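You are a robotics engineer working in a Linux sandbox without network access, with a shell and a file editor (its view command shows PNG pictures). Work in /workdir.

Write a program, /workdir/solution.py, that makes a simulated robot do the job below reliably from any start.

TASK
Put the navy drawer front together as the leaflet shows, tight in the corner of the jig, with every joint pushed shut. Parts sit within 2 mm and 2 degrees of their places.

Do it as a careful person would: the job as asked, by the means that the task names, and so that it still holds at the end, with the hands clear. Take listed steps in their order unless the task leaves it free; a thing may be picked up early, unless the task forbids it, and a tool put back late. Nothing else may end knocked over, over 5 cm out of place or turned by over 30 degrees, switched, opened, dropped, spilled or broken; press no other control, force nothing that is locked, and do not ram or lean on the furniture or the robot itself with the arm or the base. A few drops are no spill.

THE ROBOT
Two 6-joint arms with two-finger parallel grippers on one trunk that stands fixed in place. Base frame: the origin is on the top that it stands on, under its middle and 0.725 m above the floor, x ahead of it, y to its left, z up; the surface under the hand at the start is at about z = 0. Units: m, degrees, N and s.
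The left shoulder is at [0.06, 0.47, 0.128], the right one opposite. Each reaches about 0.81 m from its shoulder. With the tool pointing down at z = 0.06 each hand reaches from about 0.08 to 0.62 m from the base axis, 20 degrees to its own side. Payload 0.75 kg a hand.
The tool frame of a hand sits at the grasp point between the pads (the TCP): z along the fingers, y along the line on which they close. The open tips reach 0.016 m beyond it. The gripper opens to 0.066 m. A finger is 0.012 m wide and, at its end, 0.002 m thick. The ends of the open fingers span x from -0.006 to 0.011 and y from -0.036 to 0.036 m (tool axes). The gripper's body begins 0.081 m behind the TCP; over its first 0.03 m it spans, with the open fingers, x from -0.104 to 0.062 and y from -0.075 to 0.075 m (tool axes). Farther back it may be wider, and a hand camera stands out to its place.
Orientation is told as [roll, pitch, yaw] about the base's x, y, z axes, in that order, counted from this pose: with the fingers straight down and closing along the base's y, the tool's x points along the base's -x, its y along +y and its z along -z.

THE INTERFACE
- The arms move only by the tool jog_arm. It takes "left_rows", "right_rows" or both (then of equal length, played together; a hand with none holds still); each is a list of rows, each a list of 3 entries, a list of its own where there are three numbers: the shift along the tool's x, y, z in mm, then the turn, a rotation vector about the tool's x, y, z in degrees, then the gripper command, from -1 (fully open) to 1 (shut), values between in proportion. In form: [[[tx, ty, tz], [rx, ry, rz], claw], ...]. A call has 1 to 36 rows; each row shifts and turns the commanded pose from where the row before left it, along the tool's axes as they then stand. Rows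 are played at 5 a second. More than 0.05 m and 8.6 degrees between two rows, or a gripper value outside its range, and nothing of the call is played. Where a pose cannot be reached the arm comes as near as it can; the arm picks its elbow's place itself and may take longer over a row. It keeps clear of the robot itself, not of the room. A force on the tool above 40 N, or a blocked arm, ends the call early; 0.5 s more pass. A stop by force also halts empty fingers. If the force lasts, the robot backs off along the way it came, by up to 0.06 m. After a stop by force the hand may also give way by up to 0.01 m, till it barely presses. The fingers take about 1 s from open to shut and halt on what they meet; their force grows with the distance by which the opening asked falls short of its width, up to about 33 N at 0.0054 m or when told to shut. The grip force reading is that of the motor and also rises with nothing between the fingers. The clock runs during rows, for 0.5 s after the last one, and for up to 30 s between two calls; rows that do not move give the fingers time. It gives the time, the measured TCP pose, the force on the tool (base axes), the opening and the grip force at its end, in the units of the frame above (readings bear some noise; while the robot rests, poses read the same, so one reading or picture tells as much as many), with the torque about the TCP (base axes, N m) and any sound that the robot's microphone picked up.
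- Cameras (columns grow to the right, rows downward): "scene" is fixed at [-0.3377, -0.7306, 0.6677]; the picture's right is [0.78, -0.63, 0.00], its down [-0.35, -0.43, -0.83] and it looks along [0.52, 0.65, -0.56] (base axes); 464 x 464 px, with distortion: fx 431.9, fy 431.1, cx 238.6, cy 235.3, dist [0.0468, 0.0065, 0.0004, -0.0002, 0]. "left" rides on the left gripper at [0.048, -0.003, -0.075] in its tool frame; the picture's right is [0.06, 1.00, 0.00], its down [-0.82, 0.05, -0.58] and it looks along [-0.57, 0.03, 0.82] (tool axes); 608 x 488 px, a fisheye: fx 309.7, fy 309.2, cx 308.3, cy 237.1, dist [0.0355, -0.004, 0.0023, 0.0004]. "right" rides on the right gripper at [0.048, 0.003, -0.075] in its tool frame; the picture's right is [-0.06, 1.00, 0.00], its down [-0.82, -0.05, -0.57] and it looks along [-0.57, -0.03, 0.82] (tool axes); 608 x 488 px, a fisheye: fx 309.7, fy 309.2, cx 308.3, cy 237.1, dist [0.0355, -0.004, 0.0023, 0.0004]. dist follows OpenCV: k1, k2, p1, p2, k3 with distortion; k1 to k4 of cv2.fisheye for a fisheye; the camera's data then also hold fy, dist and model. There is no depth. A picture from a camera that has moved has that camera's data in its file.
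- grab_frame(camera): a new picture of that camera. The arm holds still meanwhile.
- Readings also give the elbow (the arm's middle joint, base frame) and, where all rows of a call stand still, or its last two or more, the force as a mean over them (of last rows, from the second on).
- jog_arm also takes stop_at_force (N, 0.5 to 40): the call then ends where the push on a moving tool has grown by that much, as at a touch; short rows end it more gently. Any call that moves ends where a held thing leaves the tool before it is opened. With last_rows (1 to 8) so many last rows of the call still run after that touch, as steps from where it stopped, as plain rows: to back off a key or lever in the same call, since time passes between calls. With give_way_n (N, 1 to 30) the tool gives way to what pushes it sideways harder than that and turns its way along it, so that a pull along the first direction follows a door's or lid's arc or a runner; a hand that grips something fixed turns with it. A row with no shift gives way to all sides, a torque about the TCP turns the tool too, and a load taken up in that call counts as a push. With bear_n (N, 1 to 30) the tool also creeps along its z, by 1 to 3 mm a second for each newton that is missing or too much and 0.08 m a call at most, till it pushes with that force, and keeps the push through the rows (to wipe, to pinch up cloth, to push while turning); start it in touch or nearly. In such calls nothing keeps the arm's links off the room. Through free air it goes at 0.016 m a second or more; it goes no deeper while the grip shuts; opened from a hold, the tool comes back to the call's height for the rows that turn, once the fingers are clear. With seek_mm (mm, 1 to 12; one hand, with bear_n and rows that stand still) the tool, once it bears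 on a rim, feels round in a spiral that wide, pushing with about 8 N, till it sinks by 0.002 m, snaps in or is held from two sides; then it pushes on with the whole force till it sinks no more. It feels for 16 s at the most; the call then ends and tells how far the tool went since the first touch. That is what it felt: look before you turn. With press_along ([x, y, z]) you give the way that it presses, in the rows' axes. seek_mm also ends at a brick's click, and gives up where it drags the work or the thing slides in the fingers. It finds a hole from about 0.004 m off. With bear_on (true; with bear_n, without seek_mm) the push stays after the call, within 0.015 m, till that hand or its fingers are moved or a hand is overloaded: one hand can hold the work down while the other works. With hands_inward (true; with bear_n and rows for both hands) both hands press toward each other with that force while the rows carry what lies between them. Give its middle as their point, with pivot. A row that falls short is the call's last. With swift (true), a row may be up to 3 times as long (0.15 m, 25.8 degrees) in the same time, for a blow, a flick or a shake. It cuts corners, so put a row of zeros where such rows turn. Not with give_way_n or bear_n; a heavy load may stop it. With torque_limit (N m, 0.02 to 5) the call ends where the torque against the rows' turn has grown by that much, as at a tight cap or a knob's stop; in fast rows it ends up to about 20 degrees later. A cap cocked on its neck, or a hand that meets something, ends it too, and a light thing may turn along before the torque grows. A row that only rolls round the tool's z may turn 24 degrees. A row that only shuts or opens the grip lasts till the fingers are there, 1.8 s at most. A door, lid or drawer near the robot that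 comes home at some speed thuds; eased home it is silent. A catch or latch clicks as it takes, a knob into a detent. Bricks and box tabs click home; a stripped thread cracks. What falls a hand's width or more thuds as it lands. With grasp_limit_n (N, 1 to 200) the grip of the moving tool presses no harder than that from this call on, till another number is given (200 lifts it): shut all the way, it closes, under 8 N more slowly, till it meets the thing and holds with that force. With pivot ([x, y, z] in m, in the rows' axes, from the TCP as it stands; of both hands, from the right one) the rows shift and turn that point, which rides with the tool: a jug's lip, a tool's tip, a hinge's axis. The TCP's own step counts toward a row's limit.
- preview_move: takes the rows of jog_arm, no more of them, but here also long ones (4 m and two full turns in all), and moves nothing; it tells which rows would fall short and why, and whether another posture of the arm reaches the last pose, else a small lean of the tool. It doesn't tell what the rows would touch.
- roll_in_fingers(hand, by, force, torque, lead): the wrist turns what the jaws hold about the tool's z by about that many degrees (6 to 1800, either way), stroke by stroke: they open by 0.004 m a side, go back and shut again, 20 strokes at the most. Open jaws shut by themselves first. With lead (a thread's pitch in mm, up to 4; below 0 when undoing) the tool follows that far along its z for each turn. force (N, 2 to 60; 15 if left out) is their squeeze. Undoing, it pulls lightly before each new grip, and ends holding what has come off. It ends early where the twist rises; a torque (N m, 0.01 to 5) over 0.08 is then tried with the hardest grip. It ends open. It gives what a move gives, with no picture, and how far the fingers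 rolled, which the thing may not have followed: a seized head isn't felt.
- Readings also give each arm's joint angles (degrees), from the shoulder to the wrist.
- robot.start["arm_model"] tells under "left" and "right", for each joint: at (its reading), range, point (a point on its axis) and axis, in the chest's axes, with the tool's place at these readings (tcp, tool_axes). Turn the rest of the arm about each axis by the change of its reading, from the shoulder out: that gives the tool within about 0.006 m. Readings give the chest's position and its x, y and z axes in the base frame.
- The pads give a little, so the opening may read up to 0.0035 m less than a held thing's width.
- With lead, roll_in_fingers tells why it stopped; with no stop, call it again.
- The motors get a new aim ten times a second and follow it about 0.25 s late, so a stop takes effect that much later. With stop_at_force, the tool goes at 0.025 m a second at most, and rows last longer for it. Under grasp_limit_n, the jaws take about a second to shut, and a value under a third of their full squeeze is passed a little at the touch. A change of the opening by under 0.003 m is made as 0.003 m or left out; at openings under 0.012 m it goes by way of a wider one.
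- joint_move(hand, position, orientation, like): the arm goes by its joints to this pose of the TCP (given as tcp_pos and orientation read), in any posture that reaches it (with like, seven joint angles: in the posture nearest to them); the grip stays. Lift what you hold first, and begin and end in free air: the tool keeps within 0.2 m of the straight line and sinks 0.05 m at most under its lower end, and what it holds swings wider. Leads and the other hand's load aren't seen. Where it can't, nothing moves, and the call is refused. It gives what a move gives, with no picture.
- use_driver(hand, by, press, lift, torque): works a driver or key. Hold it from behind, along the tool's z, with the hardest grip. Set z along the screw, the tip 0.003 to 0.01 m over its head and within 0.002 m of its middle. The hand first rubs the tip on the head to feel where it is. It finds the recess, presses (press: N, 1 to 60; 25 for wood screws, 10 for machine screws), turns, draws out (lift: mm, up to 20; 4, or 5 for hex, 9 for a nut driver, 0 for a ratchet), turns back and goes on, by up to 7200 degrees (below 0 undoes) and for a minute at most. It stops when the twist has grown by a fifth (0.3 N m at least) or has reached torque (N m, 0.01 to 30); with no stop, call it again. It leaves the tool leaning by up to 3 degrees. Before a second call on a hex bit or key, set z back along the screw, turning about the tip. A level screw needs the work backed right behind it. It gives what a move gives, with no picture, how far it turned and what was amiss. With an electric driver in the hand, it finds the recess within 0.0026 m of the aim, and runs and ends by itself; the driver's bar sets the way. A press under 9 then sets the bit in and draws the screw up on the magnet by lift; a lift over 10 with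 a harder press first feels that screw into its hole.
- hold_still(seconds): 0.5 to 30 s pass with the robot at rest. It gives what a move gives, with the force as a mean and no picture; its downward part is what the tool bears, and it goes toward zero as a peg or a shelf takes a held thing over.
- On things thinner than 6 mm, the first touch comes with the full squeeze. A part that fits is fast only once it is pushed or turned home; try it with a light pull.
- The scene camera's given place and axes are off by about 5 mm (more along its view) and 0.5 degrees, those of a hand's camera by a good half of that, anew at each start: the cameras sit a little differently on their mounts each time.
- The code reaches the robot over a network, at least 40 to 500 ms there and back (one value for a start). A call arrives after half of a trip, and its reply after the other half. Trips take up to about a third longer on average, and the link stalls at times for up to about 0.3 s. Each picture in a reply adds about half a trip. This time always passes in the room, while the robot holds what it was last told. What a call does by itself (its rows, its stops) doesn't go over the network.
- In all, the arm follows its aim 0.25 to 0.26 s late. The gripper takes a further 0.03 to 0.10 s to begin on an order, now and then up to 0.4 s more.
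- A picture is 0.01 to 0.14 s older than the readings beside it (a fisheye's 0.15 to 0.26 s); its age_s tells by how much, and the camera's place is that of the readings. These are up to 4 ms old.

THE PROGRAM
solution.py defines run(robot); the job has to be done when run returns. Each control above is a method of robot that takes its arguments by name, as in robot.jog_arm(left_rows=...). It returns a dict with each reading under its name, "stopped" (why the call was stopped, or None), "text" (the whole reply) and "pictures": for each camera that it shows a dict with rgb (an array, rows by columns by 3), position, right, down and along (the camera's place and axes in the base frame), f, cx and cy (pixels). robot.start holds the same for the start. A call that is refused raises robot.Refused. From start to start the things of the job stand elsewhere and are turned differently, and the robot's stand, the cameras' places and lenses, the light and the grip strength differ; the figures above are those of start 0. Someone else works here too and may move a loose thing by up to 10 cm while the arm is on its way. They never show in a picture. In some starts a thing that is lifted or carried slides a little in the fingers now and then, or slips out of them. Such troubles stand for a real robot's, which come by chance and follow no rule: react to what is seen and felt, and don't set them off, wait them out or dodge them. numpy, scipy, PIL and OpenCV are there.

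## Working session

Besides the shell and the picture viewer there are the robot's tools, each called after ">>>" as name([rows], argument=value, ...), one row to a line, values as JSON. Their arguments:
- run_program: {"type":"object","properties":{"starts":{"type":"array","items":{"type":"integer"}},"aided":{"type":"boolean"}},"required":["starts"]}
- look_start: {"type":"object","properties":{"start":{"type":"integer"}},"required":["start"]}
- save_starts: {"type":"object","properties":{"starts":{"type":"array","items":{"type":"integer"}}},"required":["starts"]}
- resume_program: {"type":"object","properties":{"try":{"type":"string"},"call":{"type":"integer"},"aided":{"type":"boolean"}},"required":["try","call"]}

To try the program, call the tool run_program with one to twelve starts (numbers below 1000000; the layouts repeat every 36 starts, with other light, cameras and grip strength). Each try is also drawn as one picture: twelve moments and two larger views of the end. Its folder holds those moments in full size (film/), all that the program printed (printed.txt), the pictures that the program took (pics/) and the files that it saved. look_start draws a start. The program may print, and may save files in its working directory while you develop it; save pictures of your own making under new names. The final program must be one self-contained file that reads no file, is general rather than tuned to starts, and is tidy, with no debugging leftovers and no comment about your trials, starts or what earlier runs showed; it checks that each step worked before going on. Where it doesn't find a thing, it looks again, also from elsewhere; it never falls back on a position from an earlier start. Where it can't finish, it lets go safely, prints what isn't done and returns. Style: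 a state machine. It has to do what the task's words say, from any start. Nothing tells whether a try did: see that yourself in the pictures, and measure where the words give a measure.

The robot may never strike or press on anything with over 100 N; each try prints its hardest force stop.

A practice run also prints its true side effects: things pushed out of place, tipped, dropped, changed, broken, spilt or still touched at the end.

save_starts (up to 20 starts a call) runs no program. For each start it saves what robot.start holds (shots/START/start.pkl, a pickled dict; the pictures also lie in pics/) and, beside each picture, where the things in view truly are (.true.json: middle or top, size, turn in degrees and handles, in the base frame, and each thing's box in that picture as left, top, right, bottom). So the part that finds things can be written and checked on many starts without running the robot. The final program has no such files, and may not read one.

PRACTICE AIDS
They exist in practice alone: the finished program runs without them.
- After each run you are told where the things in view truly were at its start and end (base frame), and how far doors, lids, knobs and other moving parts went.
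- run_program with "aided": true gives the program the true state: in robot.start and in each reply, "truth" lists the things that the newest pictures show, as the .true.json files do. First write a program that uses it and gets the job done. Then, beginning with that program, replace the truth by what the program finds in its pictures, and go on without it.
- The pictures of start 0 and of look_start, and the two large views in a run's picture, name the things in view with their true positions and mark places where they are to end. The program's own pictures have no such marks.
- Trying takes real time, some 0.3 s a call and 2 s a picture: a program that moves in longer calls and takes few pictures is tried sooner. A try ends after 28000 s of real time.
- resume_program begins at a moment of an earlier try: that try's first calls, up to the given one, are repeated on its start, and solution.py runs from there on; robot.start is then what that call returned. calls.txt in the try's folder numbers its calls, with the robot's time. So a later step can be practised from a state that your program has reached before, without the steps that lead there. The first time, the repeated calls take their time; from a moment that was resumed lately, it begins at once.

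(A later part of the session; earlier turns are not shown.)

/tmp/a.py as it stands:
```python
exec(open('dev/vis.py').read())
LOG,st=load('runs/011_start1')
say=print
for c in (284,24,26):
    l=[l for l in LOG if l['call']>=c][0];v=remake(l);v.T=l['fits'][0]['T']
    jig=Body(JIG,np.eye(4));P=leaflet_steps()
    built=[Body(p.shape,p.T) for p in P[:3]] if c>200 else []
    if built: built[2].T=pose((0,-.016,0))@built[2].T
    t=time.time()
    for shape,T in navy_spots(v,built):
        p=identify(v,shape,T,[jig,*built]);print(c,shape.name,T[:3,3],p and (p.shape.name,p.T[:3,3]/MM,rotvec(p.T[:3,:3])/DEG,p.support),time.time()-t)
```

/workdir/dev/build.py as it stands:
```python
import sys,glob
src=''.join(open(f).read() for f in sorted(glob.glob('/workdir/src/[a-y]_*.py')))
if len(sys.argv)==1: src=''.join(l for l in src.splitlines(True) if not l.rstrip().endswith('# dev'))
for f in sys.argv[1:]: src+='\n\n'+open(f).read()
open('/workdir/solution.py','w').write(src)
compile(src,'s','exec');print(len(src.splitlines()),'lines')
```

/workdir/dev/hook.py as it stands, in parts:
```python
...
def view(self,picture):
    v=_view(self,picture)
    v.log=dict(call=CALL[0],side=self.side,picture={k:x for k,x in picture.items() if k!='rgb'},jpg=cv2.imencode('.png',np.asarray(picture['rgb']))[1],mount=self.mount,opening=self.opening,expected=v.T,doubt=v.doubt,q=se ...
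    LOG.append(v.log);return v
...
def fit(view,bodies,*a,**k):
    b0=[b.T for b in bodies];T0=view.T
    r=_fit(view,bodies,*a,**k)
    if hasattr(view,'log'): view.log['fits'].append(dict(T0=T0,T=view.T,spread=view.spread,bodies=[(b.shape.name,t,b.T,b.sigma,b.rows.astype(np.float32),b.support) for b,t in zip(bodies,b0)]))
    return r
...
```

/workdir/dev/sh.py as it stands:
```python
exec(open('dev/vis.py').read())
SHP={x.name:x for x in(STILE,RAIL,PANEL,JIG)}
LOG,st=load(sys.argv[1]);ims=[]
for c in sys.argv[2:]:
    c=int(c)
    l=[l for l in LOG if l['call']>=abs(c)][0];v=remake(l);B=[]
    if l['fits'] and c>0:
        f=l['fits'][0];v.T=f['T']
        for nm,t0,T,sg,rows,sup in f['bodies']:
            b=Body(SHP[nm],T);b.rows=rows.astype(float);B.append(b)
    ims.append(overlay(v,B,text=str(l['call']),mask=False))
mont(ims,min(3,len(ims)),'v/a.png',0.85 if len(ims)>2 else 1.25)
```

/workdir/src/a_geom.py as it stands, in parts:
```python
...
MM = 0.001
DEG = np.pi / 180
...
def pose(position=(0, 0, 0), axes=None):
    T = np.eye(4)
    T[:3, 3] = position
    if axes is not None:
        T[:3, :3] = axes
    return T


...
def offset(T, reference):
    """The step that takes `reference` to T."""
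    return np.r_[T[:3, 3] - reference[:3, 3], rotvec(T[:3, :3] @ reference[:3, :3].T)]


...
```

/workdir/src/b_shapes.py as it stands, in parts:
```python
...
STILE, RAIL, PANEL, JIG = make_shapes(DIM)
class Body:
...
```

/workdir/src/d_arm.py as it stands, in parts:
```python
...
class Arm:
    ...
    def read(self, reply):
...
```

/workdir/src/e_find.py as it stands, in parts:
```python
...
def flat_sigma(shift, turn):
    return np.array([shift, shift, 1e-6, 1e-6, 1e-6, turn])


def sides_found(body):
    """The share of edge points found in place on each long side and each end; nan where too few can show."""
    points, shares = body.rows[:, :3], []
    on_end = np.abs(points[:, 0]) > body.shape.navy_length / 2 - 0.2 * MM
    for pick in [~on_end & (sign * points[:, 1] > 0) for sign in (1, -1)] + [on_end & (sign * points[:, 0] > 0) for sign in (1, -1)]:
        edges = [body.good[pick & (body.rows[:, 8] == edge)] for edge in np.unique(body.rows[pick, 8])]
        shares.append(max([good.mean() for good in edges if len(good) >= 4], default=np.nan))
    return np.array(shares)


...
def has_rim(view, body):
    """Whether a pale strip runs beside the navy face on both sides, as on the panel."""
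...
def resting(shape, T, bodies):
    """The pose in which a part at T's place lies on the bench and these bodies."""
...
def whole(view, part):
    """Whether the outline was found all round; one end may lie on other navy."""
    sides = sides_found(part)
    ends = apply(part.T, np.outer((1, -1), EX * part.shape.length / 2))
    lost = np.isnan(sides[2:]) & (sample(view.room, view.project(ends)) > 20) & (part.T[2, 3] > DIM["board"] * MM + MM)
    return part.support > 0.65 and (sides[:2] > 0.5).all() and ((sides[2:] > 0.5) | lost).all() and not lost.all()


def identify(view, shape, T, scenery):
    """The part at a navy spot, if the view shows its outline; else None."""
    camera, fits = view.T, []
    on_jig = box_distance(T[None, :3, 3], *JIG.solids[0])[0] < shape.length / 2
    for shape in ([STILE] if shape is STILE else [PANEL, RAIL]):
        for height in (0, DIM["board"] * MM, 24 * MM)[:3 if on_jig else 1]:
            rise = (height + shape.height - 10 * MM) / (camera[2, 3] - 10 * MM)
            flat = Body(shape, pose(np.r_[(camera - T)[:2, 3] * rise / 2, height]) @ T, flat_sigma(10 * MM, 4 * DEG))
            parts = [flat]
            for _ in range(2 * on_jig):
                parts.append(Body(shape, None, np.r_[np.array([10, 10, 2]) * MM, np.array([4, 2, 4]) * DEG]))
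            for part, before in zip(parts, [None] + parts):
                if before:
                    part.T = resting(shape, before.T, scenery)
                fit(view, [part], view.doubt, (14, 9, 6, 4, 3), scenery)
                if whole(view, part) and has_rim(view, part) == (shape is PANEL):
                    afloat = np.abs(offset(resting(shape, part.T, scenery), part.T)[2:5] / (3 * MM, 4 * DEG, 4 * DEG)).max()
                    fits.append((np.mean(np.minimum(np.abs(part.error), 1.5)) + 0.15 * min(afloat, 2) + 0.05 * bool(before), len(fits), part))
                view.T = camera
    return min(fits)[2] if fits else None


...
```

```bash
cd /workdir; python3 - <<'E'
def sub(f,a,b):
    s=open(f).read(); assert s.count(a)==1,(f,a,s.count(a)); open(f,'w').write(s.replace(a,b))
f='src/e_find.py'
s=open(f).read()
a=s.index('            flat = Body(shape');b=s.index('    return min(fits)[2] if fits')
s=s[:a]+'''            guess = pose(np.r_[(camera - T)[:2, 3] * rise / 2, height]) @ T
            for sigma in (FLAT, TIPPED, FLAT)[:3 if on_jig else 1]:
                part = Body(shape, guess, sigma)
                fit(view, [part], view.doubt, (14, 9, 6, 4, 3), scenery)
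                guess = resting(shape, part.T, scenery)
                if whole(view, part) and has_rim(view, part) == (shape is PANEL):
                    afloat = min(2, np.abs(offset(guess, part.T)[2:5] / (3 * MM, 4 * DEG, 4 * DEG)).max())
                    misfit = np.mean(np.minimum(np.abs(part.error), 1.5)) + 0.15 * afloat + 0.1 * (sigma is TIPPED)
                    part.sigma = FLAT if part.T[2, 2] > 0.9999 else TIPPED
                    fits.append((misfit, len(fits), part))
                view.T = camera
'''+s[b:]
s=s.replace('''def sides_found(body):''','''FLAT, TIPPED = flat_sigma(10 * MM, 4 * DEG), np.r_[10 * MM, 10 * MM, 2 * MM, 4 * DEG, 2 * DEG, 4 * DEG]


def sides_found(body):''')
open(f,'w').write(s)
E
python3 dev/build.py dev/hook.py; OMP_NUM_THREADS=1 python3 /tmp/a.py
```

```text
1496 lines
284 rail [-0.1  -0.31  0.  ] ('rail', array([-102.75, -305.38,   11.51]), array([ -1.01,  -3.16, 146.22]), np.float64(1.0)) 0.5354187488555908
24 stile [-0.04  0.12  0.  ] ('stile', array([-40.89, 117.48,  -0.  ]), array([ -0.  ,  -0.  , 160.12]), np.float64(1.0)) 0.09557008743286133
26 rail [-0.11  0.26  0.  ] ('rail', array([-114.93,  255.94,   -0.  ]), array([ -0. ,  -0. , 150.5]), np.float64(0.9910714285714286)) 0.11430525779724121
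26 stile [-0.04  0.12  0.  ] ('stile', array([-41.31, 115.36,  -0.  ]), array([  0.,  -0., 160.]), np.float64(1.0)) 0.20282292366027832
```

>>> run_program(starts=[13,1,3,4], aided=true)

```text
start 13: the program ran to its end; ended at 788 s after 383 calls; force stops 0; side effects: none; picture: runs/012_start13/film.png
truly, at the start (base frame, m): short stile middle [0.259, -0.435, 0.01], turned 17.0 degrees; short stile middle [0.322, 0.28, 0.01], turned 177.0 degrees; long rail middle [0.346, 0.473, 0.01], turned -142.0 degrees; long rail middle [0.257, -0.214, 0.01], turned -4.0 degrees; center panel middle [0.287, -0.315, 0.006], turned -8.0 degrees; leaflet middle [0.55, 0.069, 0.133], turned -80.0 degrees
truly, at the end (base frame, m): short stile middle [0.29, -0.086, 0.022], turned 0.0 degrees; short stile middle [0.29, 0.166, 0.022], turned 180.0 degrees; long rail middle [0.335, 0.04, 0.022], turned 90.0 degrees; long rail middle [0.245, 0.04, 0.022], turned -90.0 degrees; center panel middle [0.29, 0.041, 0.018], turned -90.0 degrees
The drawer front is together in the corner of the jig.

start 1: the program ran to its end; ended at 647 s after 359 calls; force stops 0; side effects: none; picture: runs/012_start1/film.png
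truly, at the start (base frame, m): short stile middle [0.403, -0.399, 0.01], turned -133.0 degrees; short stile middle [0.368, 0.358, 0.01], turned 160.0 degrees; long rail middle [0.295, 0.498, 0.01], turned -30.0 degrees; long rail middle [0.376, -0.174, 0.01], turned 0.0 degrees; center panel middle [0.293, -0.258, 0.006], turned 6.0 degrees; leaflet middle [0.602, 0.106, 0.133], turned -90.0 degrees
truly, at the end (base frame, m): short stile middle [0.34, -0.035, 0.022], turned 0.0 degrees; short stile middle [0.34, 0.216, 0.022], turned 180.0 degrees; long rail middle [0.385, 0.09, 0.022], turned 90.0 degrees; long rail middle [0.295, 0.09, 0.022], turned -90.0 degrees; center panel middle [0.34, 0.091, 0.018], turned 90.0 degrees
The drawer front is together in the corner of the jig.

start 3: the program ran to its end; ended at 644 s after 345 calls; force stops 0; side effects: none; picture: runs/012_start3/film.png
truly, at the start (base frame, m): short stile middle [0.221, -0.283, 0.01], turned 45.0 degrees; short stile middle [0.331, 0.353, 0.01], turned 4.0 degrees; long rail middle [0.29, 0.49, 0.01], turned -37.0 degrees; long rail middle [0.312, -0.154, 0.01], turned 0.0 degrees; center panel middle [0.504, -0.277, 0.006], turned 5.0 degrees; leaflet middle [0.614, 0.098, 0.133], turned -90.0 degrees
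truly, at the end (base frame, m): short stile middle [0.34, -0.035, 0.022], turned 0.0 degrees; short stile middle [0.34, 0.216, 0.022], turned 180.0 degrees; long rail middle [0.385, 0.09, 0.022], turned 90.0 degrees; long rail middle [0.295, 0.09, 0.022], turned -90.0 degrees; center panel middle [0.34, 0.091, 0.018], turned 90.0 degrees
The drawer front is together in the corner of the jig.

start 4: the program ran to its end; ended at 886 s after 460 calls; force stops 0; side effects: none; picture: runs/012_start4/film.png
truly, at the start (base frame, m): short stile middle [0.259, -0.375, 0.01], turned -170.0 degrees; short stile middle [0.389, 0.334, 0.01], turned 179.0 degrees; long rail middle [0.443, 0.508, 0.01], turned -106.0 degrees; long rail middle [0.357, -0.171, 0.01], turned -3.0 degrees; center panel middle [0.378, -0.282, 0.006], turned -6.0 degrees; leaflet middle [0.586, 0.152, 0.133], turned -91.0 degrees
truly, at the end (base frame, m): short stile middle [0.34, -0.035, 0.022], turned 0.0 degrees; short stile middle [0.34, 0.216, 0.022], turned 180.0 degrees; long rail middle [0.295, 0.09, 0.022], turned -90.0 degrees; long rail middle [0.385, 0.09, 0.022], turned 90.0 degrees; center panel middle [0.34, 0.09, 0.018], turned 90.0 degrees
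The drawer front is together in the corner of the jig.
```

```bash
cd /workdir; grep -vE '^(==|hover|down|load|grip|hold|\[|bands| press| slid| before| back)' runs/012_start13/log.txt | cut -c1-230
```

```text
mount 0.97 jig 0.99 229
mount 0.84 jig 0.98 223
leaflet [  94.2 -131.     0.     9. ] base [348.9 178.   -0.7  -2. ]
hint [343.9 460.7  -0.7  34. ]
hint [ 229.  -218.4   -0.7  174. ]
  STOP 45 stopped in row 6 (left hand): the held thing left the tool; the commanded pose is now the measured one
TROUBLE 45 stopped in row 6 (left hand): the held thing left the tool; the commanded pose is now the measured one
hint [317.1 268.   48.2 175.1]
landed [ 2.5 -1.3  1.5 -0.2 -0.4 -0.5] [-1.9  2.6  8.8]
  75 l jig 1 1.0 | 1 0.99 [ -5.4 -14.6  -0.5]
shove left part 0 axis 0 force 8 [-158.   -39.1   35.1   -0. ] to go [5.5 5.2]
  77 l jig 1 0.94 | 1 1.00 [ -2.7 -14.2  -0.3]
  87 l jig 1 1.0 | 1 1.00 [  0.1 -14.9   0.3]
shove left part 0 axis 1 force 8 [-69.9 -76.8  35.1  90. ] to go [15.3 14.5]
  89 l jig 1 0.98 | 1 0.99 [  0.1 -14.3   0.4]
  98 l jig 1 1.0 | 1 1.00 [-0.  -0.1  0. ]
via [array([ -16.3,  279. ,   70.5, -142.1]), array([-68. ,  45.6,  70.4, -28.8]), array([ -38.5, -163.3,   70.4,   90.2])]
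landed [ 0.3 -1.5  1.3 -0.  -0.2 -0.2] [ 1.3 -1.1  4.4]
  122 l jig 1 0.93 | 1 0.97 [-0.  0. -0.] | 1 1.00 [-13.3 -17.3  -0.1]
shove left part 1 axis 0 force 8 [ -75.1 -167.4   35.1   -0. ] to go [13.5 13.1]
  124 l jig 1 0.99 | 1 1.00 [ 0.2  0.4 -0.2] | 1 0.98 [-12.8 -17.4  -0.1]
  134 l jig 1 0.98 | 1 1.00 [-0.1  0.2 -0.1] | 1 1.00 [  0.2 -17.4  -0. ]
shove right part 1 axis 1 force 20 [ -20.1 -289.5   35.1   90. ] to go [17.4 17.4]
  137 r jig 1 0.88 | 1 1.00 [ 0.1  0.4 -0.2] | 1 1.00 [  0.4 -16.6   0.1]
  149 r jig 1 0.95 | 1 0.95 [-0.   0.7 -0. ] | 1 1.00 [0.1 0.7 0. ]
  STOP 161 stopped in row 15 (right hand): the held thing left the tool; the commanded pose is now the measured one
TROUBLE 161 stopped in row 15 (right hand): the held thing left the tool; the commanded pose is now the measured one
hint [247.4  15.3  50.1  87.8]
landed [ 0.8 -0.5  1.1 -0.1 -0.5  0.3] [0.5 0.6 5.2]
  192 r jig 1 1.0 | 1 0.91 [-0.1  0.5  0.1] | 1 0.56 [ 0.5 -0.  -0.1] | 1 1.00 [-23.2 -16.    0.4]
shove left part 2 axis 0 force 20 [-135.8 -166.1   35.1   -0. ] to go [22.5 23.9]
  195 l jig 1 0.95 | 1 0.92 [1.5 0.3 0.1] | 1 0.82 [ 0.8  0.2 -0. ] | 1 1.00 [-21.4 -15.8   0.4]
  211 l jig 1 0.99 | 1 0.88 [ 0.1  0.1 -0.1] | 1 1.00 [ 0.3  0.1 -0. ] | 1 1.00 [  0.8 -15.1  -0.1]
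shove right part 2 axis 1 force 20 [ -69.2 -287.2   35.1   90. ] to go [15.  15.1]
  214 r jig 1 0.99 | 1 0.84 [ 0.  -0.  -0.2] | 1 0.97 [0.4 0.6 0.1] | 1 1.00 [  0.6 -14.7  -0. ]
  229 r jig 1 0.97 | 1 0.92 [-0.1  0.7 -0. ] | 1 1.00 [0.3 0.6 0. ] | 1 1.00 [ 0.4 -5.3 -0. ]
shove right part 2 axis 1 force 26 [ -69.6 -277.4   35.1   90. ] to go [5.3 5.3]
  231 r jig 1 0.99 | 1 0.86 [ 0.1  0.1 -0. ] | 1 1.00 [0.5 0.6 0.1] | 1 1.00 [ 0.6 -5.3 -0.1]
  245 r jig 1 0.98 | 1 0.90 [-0.1  0.5  0.1] | 1 1.00 [0.3 0.6 0. ] | 1 1.00 [ 0.3  0.4 -0. ]
landed [-0.  -0.3  0.5 -0.1 -0.4  0. ] [-0.9 -1.   6.9]
  270 r jig 1 1.0 | 1 0.88 [-0.1  0.6  0. ] | 1 1.00 [0.4 0.2 0. ] | 1 1.00 [ 0.4  0.4 -0. ] | 1 1.00 [-20.1 -16.5   0.1]
shove left part 3 axis 0 force 20 [-172.7 -166.6   35.1   -0. ] to go [20.  20.3]
  273 l jig 1 0.8 | 1 0.96 [3.1 0.2 0.1] | 1 0.99 [ 2.   1.3 -0. ] | 1 1.00 [3.9 0.9 0. ] | 1 0.67 [-16.3 -15.8   0.2]
refind stile True [ -2.5 -16.   -0.   -0.    0.    0. ]
  286 l jig 1 0.82 | 1 0.08 [  0.6 -15.8   0.1] | 1 0.99 [0.6 0.5 0. ] | 1 1.00 [2.1 0.8 0.6] | 1 1.00 [  1.3 -16.1   0. ]
shove right part 3 axis 1 force 20 [-118.4 -288.2   35.1   90. ] to go [16.1 16.1]
  289 r jig 1 0.92 | 0 0.15 [  0.6 -15.8   0.1] | 1 0.97 [0.6 0.5 0.1] | 0 1.00 [2.1 0.8 0.6] | 1 1.00 [  1.1 -15.8   0. ]
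refind stile True [-0.7 15.6  0.  -0.  -0.  -0.1]
  302 r jig 1 0.85 | 1 0.88 [-0.1 -0.2 -0. ] | 1 1.00 [0.3 0.2 0. ] | 1 1.00 [2.2 0.5 0.5] | 1 1.00 [ 0.7 -5.8 -0. ]
shove right part 3 axis 1 force 26 [-119.  -277.9   35.1   90. ] to go [5.8 5.8]
  304 r jig 1 0.97 | 1 0.84 [-0.2 -0.4 -0.1] | 1 0.97 [0.3 0.5 0.1] | 0 1.00 [2.2 0.5 0.5] | 1 1.00 [ 0.9 -5.7 -0. ]
  317 r jig 1 0.99 | 1 0.89 [-0.4  0.4 -0. ] | 1 0.99 [ 0.1  0.6 -0. ] | 1 0.94 [1.8 0.4 0.2] | 1 1.00 [ 0.6 -0.8 -0.1]
via [array([-120.6, -569.1,   88.5,  -72.6]), array([ -66.1, -599.4,   90.3,  -22.8]), array([ -94.4, -623.7,   91.8,   17.3])]
landed [ 0.8  0.8  0.7 -0.1  0.  -0.4] [0.7 0.6 4. ]
  340 r jig 1 1.0 | 0 0.00 [-0.4  0.4 -0. ] | 1 1.00 [-0.   0.6 -0.1] | 1 1.00 [1.8 0.4 0.1] | 1 1.00 [ 0.6 -1.5 -0. ] | 1 1.00 [ -7.2 -19.3  -0.3]
shove right part 4 axis 0 force 8 [-159.9 -295.    35.1   -0. ] to go [7.4 7.1]
  342 r jig 1 0.89 | 0 0.00 [-0.4  0.4 -0. ] | 1 1.00 [1.4 0.6 0.3] | 0 1.00 [1.8 0.4 0.1] | 0 0.82 [ 0.6 -1.5 -0. ] | 1 0.85 [ -4.7 -19.9  -0.6]
  353 r jig 1 0.99 | 0 0.00 [-0.4  0.4 -0. ] | 0 1.00 [1.4 0.6 0.3] | 1 1.00 [1.8 0.2 0.1] | 1 1.00 [ 1.  -1.5  0. ] | 1 1.00 [  0.5 -18.9  -0.1]
shove right part 4 axis 1 force 20 [ -69.5 -331.7   35.1   90. ] to go [18.8 19. ]
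  355 r jig 1 0.9 | 0 0.67 [-0.4  0.4 -0. ] | 1 0.98 [0.3 0.4 0. ] | 1 1.00 [1.8 0.6 0. ] | 1 1.00 [ 0.9 -1.5 -0.1] | 1 0.95 [  0.3 -18.5  -0.1]
refind stile False [0. 0. 0. 0. 0. 0.]
  367 r jig 1 0.99 | 0 0.00 [-0.4  0.4 -0. ] | 1 1.00 [0.1 0.4 0. ] | 0 0.00 [1.8 0.6 0. ] | 1 1.00 [ 0.8 -1.5 -0. ] | 1 1.00 [ 0.1 -1.8  0.3]
shove right part 4 axis 1 force 26 [ -69.9 -314.8   35.1   90. ] to go [2.1 1.4]
  369 r jig 1 0.83 | 0 0.67 [-0.4  0.4 -0. ] | 1 0.97 [0.2 2.1 0. ] | 0 0.00 [1.8 0.6 0. ] | 1 0.92 [ 0.8 -0.1  0. ] | 1 0.98 [0.  0.5 0.3]
  382 r jig 1 1.0 | 1 0.59 [-0.4  0.6 -0. ] | 1 1.00 [0.  2.1 0.1] | 0 0.00 [1.8 0.6 0. ] | 1 1.00 [ 0.7 -0.1  0.1] | 1 1.00 [0.  0.1 0.1]
```

```bash
cd /workdir; grep -vE '^(==|hover|down|load|grip|hold|\[|bands| press| slid| before| back)' runs/012_start4/log.txt | cut -c1-230
```

```text
mount 0.84 jig 1.0 223
mount 0.81 jig 1.0 246
leaflet [ 80. -86.   0.   0.] base [400.9 221.3  -0.7  -4. ]
hint [453.3 485.3  -0.7  72. ]
hint [ 538.9 -131.    -0.7   88. ]
hint [ 289.4 -179.7   -0.7  172. ]
  STOP 50 stopped in row 3 (left hand): the held thing left the tool; the commanded pose is now the measured one
TROUBLE 50 stopped in row 3 (left hand): the held thing left the tool; the commanded pose is now the measured one
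hint [320.5 188.5  33.4 176.5]
TROUBLE 55 no stile lies within reach
hint [ 206.9 -382.3   -1.     5.4]
hint [ 536.2 -124.3   -1.1   88. ]
hint [504.1 469.8  -1.1  72. ]
landed [ 0.7 -1.6  1.7  0.2 -0.2 -0.1] [ 0.7 -0.5  7.9]
  93 l jig 1 1.0 | 1 0.98 [ -8.4 -15.   -0.1]
shove left part 0 axis 0 force 8 [-160.9  -39.5   35.1   -0. ] to go [8.4 8.3]
  95 l jig 1 0.99 | 1 0.99 [ -8.1 -15.   -0. ]
  104 l jig 1 1.0 | 1 1.00 [  0.1 -16.   -0. ]
shove left part 0 axis 1 force 8 [-69.9 -77.7  35.1  90. ] to go [16.  16.1]
  106 l jig 1 1.0 | 1 0.99 [  0.3 -15.3   0. ]
  115 l jig 1 0.99 | 1 1.00 [-0.1  0.1 -0.1]
landed [ 0.2  1.9  2.7  0.1 -0.1  0.2] [1.5 2.1 2. ]
  139 r jig 1 0.93 | 1 0.96 [-0.1  0.4 -0.2] | 1 0.96 [-13.1 -12.3   0.2]
shove left part 1 axis 0 force 8 [ -75.  -162.4   35.1   -0. ] to go [12.7 13.4]
  142 l jig 1 0.89 | 1 0.99 [-0.1  0.2 -0.1] | 1 0.98 [-12.4 -13.2   0.4]
  152 l jig 1 0.99 | 1 0.99 [-0.2  0.2 -0.3] | 1 1.00 [  0.3 -13.1   0. ]
shove right part 1 axis 1 force 20 [ -20.  -285.2   35.1   90. ] to go [13.1 13.1]
  155 r jig 1 0.89 | 1 1.00 [-0.1  0.1 -0.2] | 1 1.00 [  0.1 -12.7   0. ]
  170 r jig 1 0.78 | 1 0.87 [-1.   0.4 -0.2] | 1 1.00 [-1.1  0.6 -0.1]
shove left part 1 axis 0 force 8 [ -62.8 -149.5   35.1   -0. ] to go [1.2 1. ]
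  173 l jig 1 0.86 | 1 0.95 [-1.   0.5 -0.1] | 1 0.99 [-0.6 -0.7  0. ]
  182 l jig 1 1.0 | 1 0.91 [-0.1  0.  -0.1] | 1 1.00 [0.1 0.  0.1]
landed [ 0.1 -0.1  0.6 -0.2  0.  -0.1] [-1.4 -5.3  4.5]
refind rail False [0. 0. 0. 0. 0. 0.]
  206 r jig 1 0.99 | 1 0.86 [-0.3  0.1 -0.2] | 0 0.46 [0.1 0.  0.5] | 1 1.00 [-23.9 -15.9  -0.1]
shove left part 2 axis 0 force 20 [-136.1 -166.    35.1   -0. ] to go [24.2 23.7]
  209 l jig 1 0.91 | 1 0.92 [ 1.2 -0.4 -0.1] | 1 0.72 [ 0.5 -0.1  0.1] | 1 1.00 [-22.5 -16.5  -0.2]
  221 l jig 1 1.0 | 1 0.90 [ 0.3 -0.2 -0.3] | 1 1.00 [ 0.2 -0.1  0.1] | 1 1.00 [  0.8 -15.2   0. ]
shove right part 2 axis 1 force 20 [ -69.2 -287.3   35.1   90. ] to go [15.3 15.2]
  224 r jig 1 0.98 | 1 0.85 [-0.1 -0.2 -0.4] | 1 1.00 [-0.1  0.4  0.1] | 1 1.00 [  0.7 -14.5   0. ]
via [array([ -70.7, -274.7,   70.4,   90.5]), array([ -70. , -211.5,  101.1,  -90. ]), array([ -69.3, -152.1,  130. ,  -90. ])]
  237 r jig 1 0.98 | 1 0.83 [-0.   0.1 -0.3] | 1 0.98 [-0.3 -0.2 -0.1] | 1 1.00 [-0.1 -3.4  0.2]
shove right part 2 axis 1 force 26 [ -70.1 -275.6   35.1   90. ] to go [3.5 3.2]
via [array([ -71.3, -152.5,  133.7,  -89.7]), array([ -70.7, -215.9,  108.6,  -89.7]), array([ -70.1, -275.6,   85.1,   90. ])]
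  240 r jig 1 0.99 | 1 0.86 [-0.1 -0.2 -0.3] | 1 1.00 [-0.2  0.4  0. ] | 1 1.00 [ 0.2 -3.2  0.2]
via [array([ -74. , -273. ,   70.4,   91. ]), array([ -71.8, -209.3,  101.9,  -90. ]), array([ -69.8, -152.7,  130. ,  -90. ])]
  254 r jig 1 0.96 | 1 0.82 [-0.1  0.3 -0.1] | 1 1.00 [-0.1 -0.1  0. ] | 1 1.00 [-0.  -3.3  0.3]
shove right part 2 axis 1 force 32 [ -70.  -275.6   35.1   90. ] to go [3.5 3.2]
via [array([ -73. , -153.1,  132. ,  -89.6]), array([ -71.5, -216.2,  107.9,  -89.6]), array([ -70. , -275.6,   85.1,   90. ])]
  257 r jig 1 0.96 | 1 0.86 [-0.2  0.2 -0.2] | 1 1.00 [0.  0.2 0.1] | 1 1.00 [ 0.4 -3.2  0.2]
via [array([ -72.3, -271. ,   70.4,   89.6]), array([ -70.9, -208.8,  101.1,  -90. ]), array([ -69.6, -150.3,  130. ,  -90. ])]
  272 r jig 1 0.94 | 1 0.77 [-0.2  0.  -0.2] | 1 1.00 [-0.8 -0.2 -0.3] | 1 1.00 [-0.6 -1.1 -0. ]
shove left part 2 axis 0 force 26 [-112.5 -151.2   35.1   -0. ] to go [0.6 0.6]
  275 l jig 1 0.84 | 0 0.80 [-0.2  0.  -0.2] | 1 1.00 [-0.4 -0.2 -0.3] | 1 1.00 [ 0.1 -1.9 -0.1]
  288 l jig 1 1.0 | 1 0.89 [ 0.1 -0.1 -0.2] | 1 0.98 [ 0.1 -0.   0.1] | 1 1.00 [ 0.5 -1.4  0.2]
via [array([ 80. , 255.8,  70. ,  76.6]), array([ 40. , 255.8,  70. ,  76.6]), array([-175.5, -166.2,   72. ,   90. ]), array([-135.5, -166.2,   72. ,   90. ])]
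landed [ 1.3 -1.5  1.2 -0.2 -0.1 -0.3] [ 1.3 -2.4  8.3]
  313 l jig 1 0.99 | 1 0.91 [ 0.1 -0.5 -0.2] | 1 1.00 [ 0.2 -0.2  0.1] | 1 1.00 [ 0.6 -1.6  0.2] | 1 1.00 [-18.8 -17.1  -0.4]
shove left part 3 axis 0 force 20 [-172.  -167.1   35.1   -0. ] to go [19.5 18.1]
  315 l jig 1 0.58 | 1 0.85 [ 0.5 -0.4 -0.2] | 1 0.99 [0.8 0.9 0.5] | 1 1.00 [ 2.  -1.6  0.6] | 1 0.67 [-17.1 -17.    0.1]
  327 l jig 1 0.99 | 1 0.89 [-0.  -0.4 -0.1] | 1 1.00 [ 0.2 -0.2  0.1] | 1 0.94 [ 1.5 -1.6  0.4] | 1 1.00 [  1.  -17.5   0.3]
shove right part 3 axis 1 force 20 [-118.7 -289.7   35.1   90. ] to go [17.6 17.3]
  330 r jig 1 0.94 | 1 0.87 [-0.3 -0.7 -0.2] | 1 0.96 [-0.  -0.2  0.3] | 0 0.83 [ 1.5 -1.6  0.4] | 1 1.00 [  0.9 -16.5   0.2]
  342 r jig 1 0.97 | 1 0.78 [-0.1 -0.3 -0.1] | 1 1.00 [-0.2 -0.3 -0. ] | 1 1.00 [ 1.5 -1.2  0.4] | 1 1.00 [ 0.  -3.2 -0. ]
shove right part 3 axis 1 force 26 [-119.7 -275.3   35.1   90. ] to go [3.2 3.2]
  344 r jig 1 0.97 | 1 0.71 [-0.5 -0.8 -0.3] | 1 0.98 [-0.2  0.2  0.1] | 0 1.00 [ 1.5 -1.2  0.4] | 1 1.00 [ 0.4 -3.  -0. ]
  357 r jig 1 0.96 | 1 0.84 [ 0.1 -0.3 -0.4] | 1 1.00 [-0.2 -0.2  0. ] | 1 1.00 [ 1.5 -1.2  0.4] | 1 1.00 [ 0.3 -2.   0.1]
shove right part 3 axis 1 force 32 [-119.4 -274.2   35.1   90. ] to go [2.1 2. ]
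  359 r jig 1 0.98 | 1 0.74 [-0.3 -0.7 -0.5] | 1 0.96 [-0.1  0.3  0.2] | 1 1.00 [ 1.5 -0.9  0.4] | 1 1.00 [ 0.6 -2.1  0.2]
refind stile False [0. 0. 0. 0. 0. 0.]
  373 r jig 1 0.97 | 0 0.11 [-0.3 -0.7 -0.5] | 1 1.00 [-0.  -0.2  0.1] | 1 1.00 [ 1.5 -1.2  0.3] | 1 1.00 [0.4 0.1 0.2]
shove right part 2 axis 1 force 20 [ -68.5 -273.4   35.1   90. ] to go [1.3 1. ]
via [array([-114.4, -152. ,  129.2,  -89.7]), array([ -90.8, -214.6,  106.5,  -89.7]), array([ -68.5, -273.4,   85.1,   90. ])]
  376 r jig 1 0.99 | 0 0.68 [-0.3 -0.7 -0.5] | 1 1.00 [-0.1  0.2  0.2] | 1 1.00 [ 1.5 -1.   0.3] | 1 1.00 [0.7 0.1 0.2]
via [array([ -69.3, -270.8,   70.4,   90.6]), array([ -92.7, -208.6,  101.1,  -90. ]), array([-114.8, -150. ,  130. ,  -90. ])]
  389 r jig 1 0.98 | 1 0.62 [ 0.  -0.1 -0.3] | 1 1.00 [-0.1 -0.1  0. ] | 1 1.00 [ 1.5 -1.   0.3] | 1 1.00 [0.4 0.2 0.2]
shove right part 2 axis 1 force 26 [ -68.5 -273.2   35.1   90. ] to go [1.1 0.8]
via [array([-115.5, -152.8,  130.5,  -89.8]), array([ -91.3, -214.8,  107.1,  -89.8]), array([ -68.5, -273.2,   85.1,   90. ])]
  392 r jig 1 0.98 | 0 0.68 [ 0.  -0.1 -0.3] | 1 1.00 [-0.1  0.4  0.1] | 1 1.00 [ 1.5 -0.8  0.2] | 1 1.00 [0.8 0.2 0.2]
via [array([ -68.9, -271.6,   70.4,   89.5]), array([ -92.5, -208.9,  101.1,  -90. ]), array([-114.7, -149.9,  130. ,  -90. ])]
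refind stile False [0. 0. 0. 0. 0. 0.]
  406 r jig 1 0.93 | 0 0.07 [ 0.  -0.1 -0.3] | 1 1.00 [-0.3  0.1 -0. ] | 1 1.00 [1.5 0.1 0.2] | 1 1.00 [0.2 0.2 0.1]
via [array([-163.4, -558.6,   85.7,  -80.4]), array([-115. , -589.9,   89.1,  -30.2]), array([-148.3, -614.8,   91.8,    9.5])]
landed [-0.1  1.1  0.8 -0.1 -0.4  0. ] [0.1 1.3 7.6]
  431 r jig 1 1.0 | 0 0.33 [-0.2 -0.3 -0.2] | 1 1.00 [-0.3  0.6  0.2] | 1 1.00 [1.5 0.  0.3] | 1 1.00 [0.3 0.3 0.1] | 1 0.94 [ -7.6 -19.   -0. ]
shove right part 4 axis 0 force 8 [-160.1 -294.7   35.1   -0. ] to go [7.6 7.6]
  433 r jig 1 0.97 | 0 0.00 [-0.2 -0.3 -0.2] | 1 1.00 [0.4 0.6 0.3] | 1 1.00 [ 1.7 -0.7  0.3] | 1 0.85 [3.1 0.5 0.2] | 1 0.88 [ -5.2 -19.3  -0.1]
  445 r jig 1 0.99 | 0 0.00 [-0.2 -0.3 -0.2] | 0 1.00 [0.4 0.6 0.3] | 1 1.00 [1.7 0.  0.2] | 1 1.00 [0.6 0.5 0.1] | 1 1.00 [  0.3 -19.2  -0.1]
shove right part 4 axis 1 force 20 [ -69.7 -332.    35.1   90. ] to go [19.1 19.3]
  447 r jig 1 0.89 | 0 0.67 [-0.2 -0.3 -0.2] | 1 1.00 [-0.1  0.7  0.1] | 1 1.00 [1.7 0.7 0.2] | 1 1.00 [0.6 0.4 0.1] | 1 0.96 [  0.3 -18.6  -0.2]
  459 r jig 1 1.0 | 1 0.73 [-0.2  0.5 -0.2] | 1 1.00 [0.  0.7 0.1] | 0 0.00 [1.7 0.7 0.2] | 1 1.00 [0.2 0.4 0.1] | 1 1.00 [-0.2 -0.1  0. ]
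```

View /workdir/runs/012_start4/film.png

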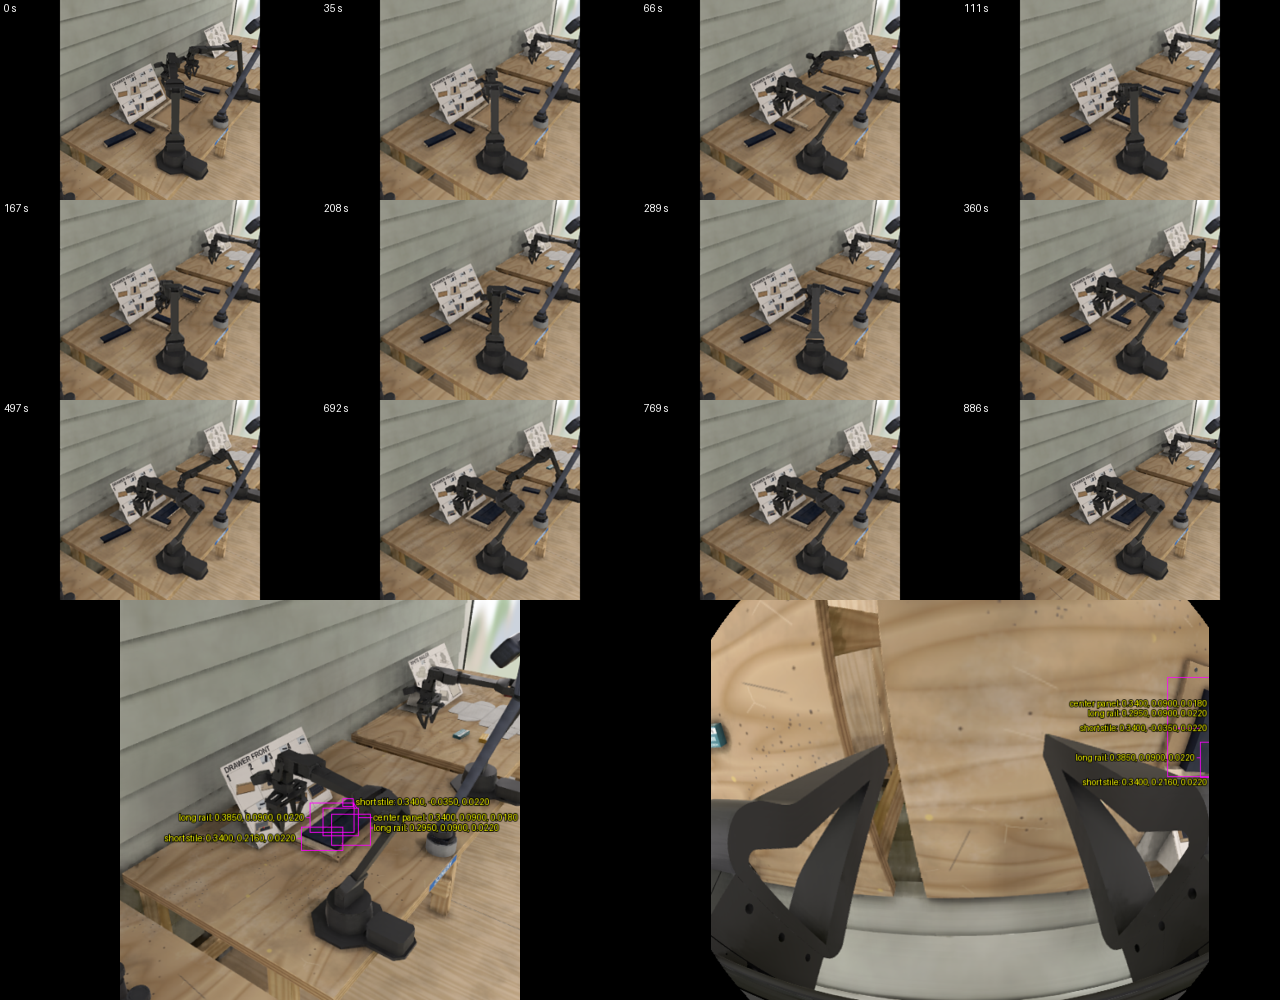

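```bash
cd /workdir; sed -n '/== 4[0-9] carry/,/== 9[0-9] check/p' runs/012_start4/log.txt | cut -c1-260 | head -60; grep -E '^(shove| press| slid| back)' runs/012_start4/log.txt | awk '/^shove/{p=($8>10)} p' | cut -c1-120
```

```text
== 45 carry
load True 1.0 [ 0.1  0.1 -0.4 -0.  -0.3 -0.2] 48.2
load True 1.0 [ 0.1 -0.   0.1 -0.1  0.   0. ] 48.2
== 49 set_down
  STOP 50 stopped in row 3 (left hand): the held thing left the tool; the commanded pose is now the measured one
TROUBLE 50 stopped in row 3 (left hand): the held thing left the tool; the commanded pose is now the measured one
== 50 recover
== 53 search
hint [320.5 188.5  33.4 176.5]
== 55 search
== 55 choose
[('panel', array([ 333.3, -297.4,   -1. ,  169.8])), ('stile', array([ 206.9, -382.3,   -1. ,    5.4])), ('rail', array([452. , 483.5,  -1. ,  70.3])), ('rail', array([ 319.8, -185.9,   -1. ,  173.1]))]
TROUBLE 55 no stile lies within reach
== 55 recover
== 57 search
hint [ 206.9 -382.3   -1.     5.4]
== 60 search
== 63 search
hint [ 536.2 -124.3   -1.1   88. ]
== 66 search
hint [504.1 469.8  -1.1  72. ]
== 69 search
== 69 choose
[('rail', array([451.7, 483.6,  -1.1,  70.3])), ('rail', array([ 319.5, -185.7,   -1.1,  173.1])), ('panel', array([ 333.3, -296.4,   -1.1,  170.1])), ('stile', array([319.5, 187.3,  10.5,  -3.6])), ('rail', array([499.7, 468.4,  -1.1,  72.2]))]
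== 69 inspect
bands 1.0 0.018034313
== 71 choose
[('rail', array([452. , 483.3,  -1.7,  70.3])), ('rail', array([ 319.8, -186.1,   -1.7,  173.1])), ('panel', array([ 333.6, -296.7,   -1.7,  170.1])), ('stile', array([319.6, 186.3,   9.9, 176.3])), ('rail', array([500. , 468. ,  -1.7,  72.2]))]
== 71 grasp
hold 0.0 [ 3.7  0.  21.8 -0. ] 0.0
hover [-0.2 -0.2 22.8]
down [ 1.3 -0.5 -0.7] [0.7 0.9 0.7]
grip 48.2 32.8 [-0.1  0.8  3.6]
== 80 carry
load True 1.0 [ 0.1  0.   0.  -0.1 -0.   0.2] 48.2
load True 1.0 [-0.1  0.1 -0.4 -0.1 -0.4 -0.2] 48.2
== 84 set_down
load True 1.0 [ 0.2 -0.1  0.2 -0.1  0.3  0.1] 48.2
load True 1.0 [ 0.2  0.  -0.2  0.   0.   0. ] 48.2
landed [ 0.7 -1.6  1.7  0.2 -0.2 -0.1] [ 0.7 -0.5  7.9]
== 91 check
shove right part 1 axis 1 force 20 [ -20.  -285.2   35.1   90. ] to go [13.1 13.1]
 slid [ 2.8 -6.3 -0.6] [ -7.1 -12.5   2. ]
 press 4 [ 3.  -5.7 -0.6] [-0.2 -0.3 -0.2] [5.9 1.7 3.6]
 press 8 [ 3.1 -3.6 -0.5] [ 0.4 -0.6 -0.1] [7.4 2.  2.6]
 press 12 [-1.8 -0.2  0.2] [ 0.5 -0.3  0.2] [ -4.3 -14.1  -2.1]
 press 16 [1.3 0.1 4. ] [ 0.4 -0.8  0.2] [ -1.4 -16.7   0.1]
 press 20 [2.4 0.6 4.5] [ 0.4 -0.9 -0.1] [ -0.3 -16.    1.2]
 back [-2.9 -3.1 -3.9] [5.2 9.7 0.2]
shove left part 2 axis 0 force 20 [-136.1 -166.    35.1   -0. ] to go [24.2 23.7]
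 slid [-5.9 -1.2 -0.7] [-7.5  6.7  3. ]
 press 4 [-5.6 -1.8 -0.8] [ 0.1  0.5 -0.3] [-2.5 -2.4  1.4]
 press 8 [-4.8 -2.3 -0.7] [-0.1  0.3 -0.1] [-5.7 -2.3 -0.5]
 press 12 [-0.8 -1.4 -0.4] [-0.3  0.1  0.1] [-7.9  0.2 -1. ]
 press 16 [ 2.2 -0.4 -0.1] [-0.4 -0.   0. ] [-15.6   0.9  -2.1]
 press 20 [ 2.2 -0.6  0.4] [-0.3  0.1 -0. ] [-21.9   4.4  -1.4]
 back [-2.5 -2.   0.1] [ 2.4 -2.2  0.9]
shove right part 2 axis 1 force 20 [ -69.2 -287.3   35.1   90. ] to go [15.3 15.2]
 slid [ 0.3 -6.  -1.6] [ -7.2 -15.9   3. ]
 press 4 [ 0.7 -3.7 -1.9] [ 0.  -0.1  0.1] [4.7 4.2 1.6]
 press 8 [ 0.4 -3.2 -1.6] [ 0.1 -0.1 -0. ] [ 0.9 -4.5 -1.4]
 press 12 [ 0.4 -2.9 -0.9] [ 0.  -0.1 -0.1] [ 0.1 -9.  -0.7]
 press 16 [ 0.5 -2.9 -0.8] [ 0.  -0.1 -0.1] [ -1.3 -15.   -2.5]
 press 20 [ 0.5 -2.8 -0.8] [ 0.  -0.1 -0.1] [  2.6 -12.8  -1.6]
 back [-2.8 -7.5 -4.1] [ 3.6  8.9 -1.1]
shove right part 2 axis 1 force 26 [ -70.1 -275.6   35.1   90. ] to go [3.5 3.2]
 slid [-3.2 -3.2 -1.2] [ -7.4 -14.6   3.9]
 press 4 [-2.8 -3.1 -1.3] [-0.3  0.5  0.2] [ 1.3 -1.8  4.4]
 press 8 [-2.8 -3.1 -1.2] [-0.3  0.4  0.2] [-0.2 -7.7  1.2]
 press 13 [-2.8 -3.  -1.2] [-0.3  0.4  0.1] [ 1.2 -8.1  1.4]
 press 17 [-2.9 -2.9 -1.2] [-0.2  0.4  0.1] [  0.  -12.1   1. ]
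 press 22 [-2.8 -2.9 -1.2] [-0.2  0.4  0.1] [ -1.4 -17.6   0.1]
 press 26 [-2.8 -2.8 -1.1] [-0.2  0.4 -0. ] [ -1.  -22.   -0.9]
 back [-4.1 -6.1 -4.1] [ 3.7  9.1 -0.7]
shove right part 2 axis 1 force 32 [ -70.  -275.6   35.1   90. ] to go [3.5 3.2]
 slid [ 1.2 -2.9 -0.1] [ -5.1 -10.6   0.4]
 press 4 [ 1.3 -2.7 -0.1] [-0.3  0.2 -0.1] [4.6 0.8 1.9]
 press 9 [ 1.2 -2.7  0. ] [-0.3  0.2 -0.2] [ 1.2 -7.8 -2.4]
 press 13 [ 1.2 -2.6  0.2] [-0.3  0.2 -0.1] [ -0.5 -12.   -3.2]
 press 18 [ 1.2 -2.5  0.3] [-0.3  0.1 -0.1] [  1.4 -12.3  -0.9]
 press 23 [ 1.2 -2.4  0.4] [-0.3  0.1 -0.1] [  2.6 -14.7  -1.4]
 press 27 [ 1.2 -2.7  0.5] [-0.2  0.1 -0.1] [  1.7 -19.2  -0.4]
 press 32 [ 1.1 -0.3  0.9] [ 0.3 -0.1 -0.2] [  2.4 -20.8  -1.7]
 back [-1.4 -5.2 -2.9] [ 4.7  7.9 -2.1]
shove left part 2 axis 0 force 26 [-112.5 -151.2   35.1   -0. ] to go [0.6 0.6]
 slid [ 0.1 -0.5  0.4] [-3.1  4.7 -0.3]
 press 4 [0.6 0.  0.5] [-0.   0.3  0. ] [-4.2  0.2 -1.6]
 press 8 [0.6 0.  0.7] [ 0.1  0.3 -0.1] [-10.4   1.9  -2.2]
 press 13 [ 0.8 -0.1  0.8] [ 0.1  0.3 -0.2] [-12.7  -0.8  -0.4]
 press 17 [ 0.8 -0.3  0.8] [ 0.1  0.3 -0.2] [-18.1   0.9  -1. ]
 press 22 [ 1.  -0.8  0.8] [-0.   0.3 -0.2] [-19.3  -3.9   1.2]
 press 26 [ 1.  -0.8  0.8] [-0.   0.3 -0.2] [-20.7  -4.3   1.9]
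 back [-4.8  1.5 -3.1] [ 1.9 -1.5 -2.5]
shove left part 3 axis 0 force 20 [-172.  -167.1   35.1   -0. ] to go [19.5 18.1]
 slid [-2.   0.4 -1. ] [-3.9  4.6  0.4]
 press 4 [ 1.3  0.5 -0.6] [0.2 0.  0.3] [-0.7 -1.5 -1.6]
 press 8 [ 1.6  0.3 -0.5] [0.1 0.1 0.4] [-8.7  1.9  0.4]
 press 12 [ 1.7  0.1 -0.3] [0.1 0.1 0.4] [-10.4  -2.9   1.3]
 press 16 [ 1.9 -0.3 -0.3] [-0.   0.1  0.4] [-16.1   0.9  -0.6]
 press 20 [ 2.  -0.4 -0.3] [-0.   0.2  0.4] [-16.2  -5.    0.7]
 back [-4.3  0.3 -2.8] [ 3.2 -5.6 -0.5]
shove right part 3 axis 1 force 20 [-118.7 -289.7   35.1   90. ] to go [17.6 17.3]
 slid [ 1.1 -6.  -0.1] [ -5.6 -16.6   3.6]
 press 4 [ 0.9 -4.8 -0.2] [-0.3  0.1 -0.2] [3.1 0.2 1.5]
 press 8 [ 1.  -4.7 -0.2] [-0.3  0.1 -0.2] [ 0.1 -6.7 -0.2]
 press 12 [ 1.2 -3.7  0.1] [-0.   0.1 -0.3] [ 0.2 -9.  -2.3]
 press 16 [ 1.  -2.6  0.2] [ 0.2 -0.  -0.2] [ -0.9 -12.9  -2.7]
 press 20 [ 0.9 -2.3  1. ] [ 0.1 -0.  -0.2] [  0.1 -16.   -0.7]
 back [-2.1 -7.6 -3.8] [ 3.5  6.5 -1.6]
shove right part 3 axis 1 force 26 [-119.7 -275.3   35.1   90. ] to go [3.2 3.2]
 slid [ 1.9 -2.7 -0.1] [ -4.  -11.3   1.4]
 press 4 [ 2.  -2.7 -0.1] [-0.5 -0.1 -0.1] [ 1.3 -1.2 -0.4]
 press 8 [ 2.1 -2.6 -0.1] [-0.3 -0.2 -0.2] [ 1.6 -4.  -1.5]
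 press 13 [ 2.1 -2.5  0. ] [-0.3 -0.2 -0.2] [ -0.8 -11.6  -1.3]
 press 17 [ 2.1 -2.5  0. ] [-0.3 -0.2 -0.3] [ -0.4 -14.8  -2.1]
 press 22 [ 2.2 -2.4  0.1] [-0.3 -0.2 -0.3] [ -1.7 -21.   -2.4]
 press 26 [ 2.1 -1.8  0.4] [-0.1 -0.3 -0.3] [ -1.7 -21.   -2.5]
 back [-1.2 -6.  -3.4] [ 3.1  7.  -1.6]
shove right part 3 axis 1 force 32 [-119.4 -274.2   35.1   90. ] to go [2.1 2. ]
 slid [ 0.7 -1.8  0.1] [-3.1 -8.3  0.8]
 press 4 [ 0.9 -1.8  0.1] [-0.5 -0.1  0.1] [ 1.7 -0.4 -1.7]
 press 9 [ 1.  -1.7  0.1] [-0.4 -0.  -0.1] [-0.1 -7.1 -2.4]
 press 13 [ 1.1 -1.7  0.1] [-0.4 -0.1  0.1] [ 2.3 -5.9  0.4]
 press 18 [ 1.2 -1.7  0.2] [-0.4 -0.1  0.1] [ 2.7 -8.5 -0.6]
 press 23 [ 1.2 -1.6  0.2] [-0.3 -0.1 -0.1] [  2.3 -12.9  -0.9]
 press 27 [ 1.5 -1.2  0.4] [-0.2 -0.2 -0.1] [ -0.  -19.8  -2.4]
 press 32 [1.3 0.7 1. ] [ 0.3 -0.2 -0. ] [  1.7 -20.6  -1.7]
 back [-0.7 -5.3 -3.2] [ 4.2  8.1 -2.5]
shove right part 2 axis 1 force 20 [ -68.5 -273.4   35.1   90. ] to go [1.3 1. ]
 slid [-0.6 -0.8 -1.1] [-5.  -9.5  0.4]
 press 4 [-0.3 -0.7 -1.4] [-0.2  0.1  0.2] [2.  1.1 1.3]
 press 8 [-0.4 -0.7 -1.3] [-0.2  0.1  0.2] [-0.1 -8.2 -1.2]
 press 12 [-0.4 -0.6 -1.2] [-0.2  0.2  0.1] [ -2.1 -12.5  -1.6]
 press 16 [-0.4 -0.5 -1.2] [-0.2  0.2 -0. ] [ -1.4 -13.6  -1.6]
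 press 20 [-0.4 -0.5 -1.1] [-0.2  0.2 -0. ] [ -1. -17.  -2.]
 back [-2.9 -3.8 -4.1] [ 3.6  8.4 -0.5]
shove right part 2 axis 1 force 26 [ -68.5 -273.2   35.1   90. ] to go [1.1 0.8]
 slid [ 0.5 -0.7 -0.6] [-3.6 -7.8  0.7]
 press 4 [ 0.5 -0.6 -0.4] [-0.4  0.1 -0.1] [ 0.9 -3.6 -1.5]
 press 8 [ 0.6 -0.5 -0.5] [-0.4 -0.  -0.1] [ 3.1 -3.3  1.8]
 press 13 [ 0.6 -0.5 -0.4] [-0.3 -0.  -0.1] [ 0.9 -8.4 -1.5]
 press 17 [ 0.6 -0.4 -0.3] [-0.3 -0.  -0.1] [  2.4 -11.3  -0.7]
 press 22 [ 0.6 -0.1 -0.2] [-0.2 -0.1  0. ] [  2.1 -14.1  -0.3]
 press 26 [ 0.6  0.6 -0.2] [-0.1 -0.1 -0.1] [ -2.3 -21.2  -2.5]
 back [-2.  -5.3 -4.2] [ 4.8  8.3 -1.2]
shove right part 4 axis 1 force 20 [ -69.7 -332.    35.1   90. ] to go [19.1 19.3]
 slid [ 2.6 -1.3  0.4] [-3.6 -6.   0.3]
 press 4 [ 2.8 -1.1  0.6] [-0.1 -0.3  0. ] [ 2.8 -0.2  0.1]
 press 8 [ 2.9 -1.   0.6] [ 0.  -0.3  0. ] [ 2.2 -5.   0.2]
 press 12 [ 3.  -0.9  0.7] [ 0.  -0.4 -0. ] [ 2.5 -8.   0. ]
 press 16 [ 3.2 -0.7  0.7] [ 0.  -0.4 -0. ] [  0.9 -12.9  -1. ]
 press 20 [ 3.3 -0.6  0.8] [ 0.  -0.4  0.1] [  0.3 -15.1   0. ]
 back [-0.7 -6.5 -4.1] [ 4.5  5.9 -2.5]
```

```bash
cd /workdir; python3 dev/sh.py runs/012_start4 54 206 237 254 327 459
```

```text
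(no output)
```

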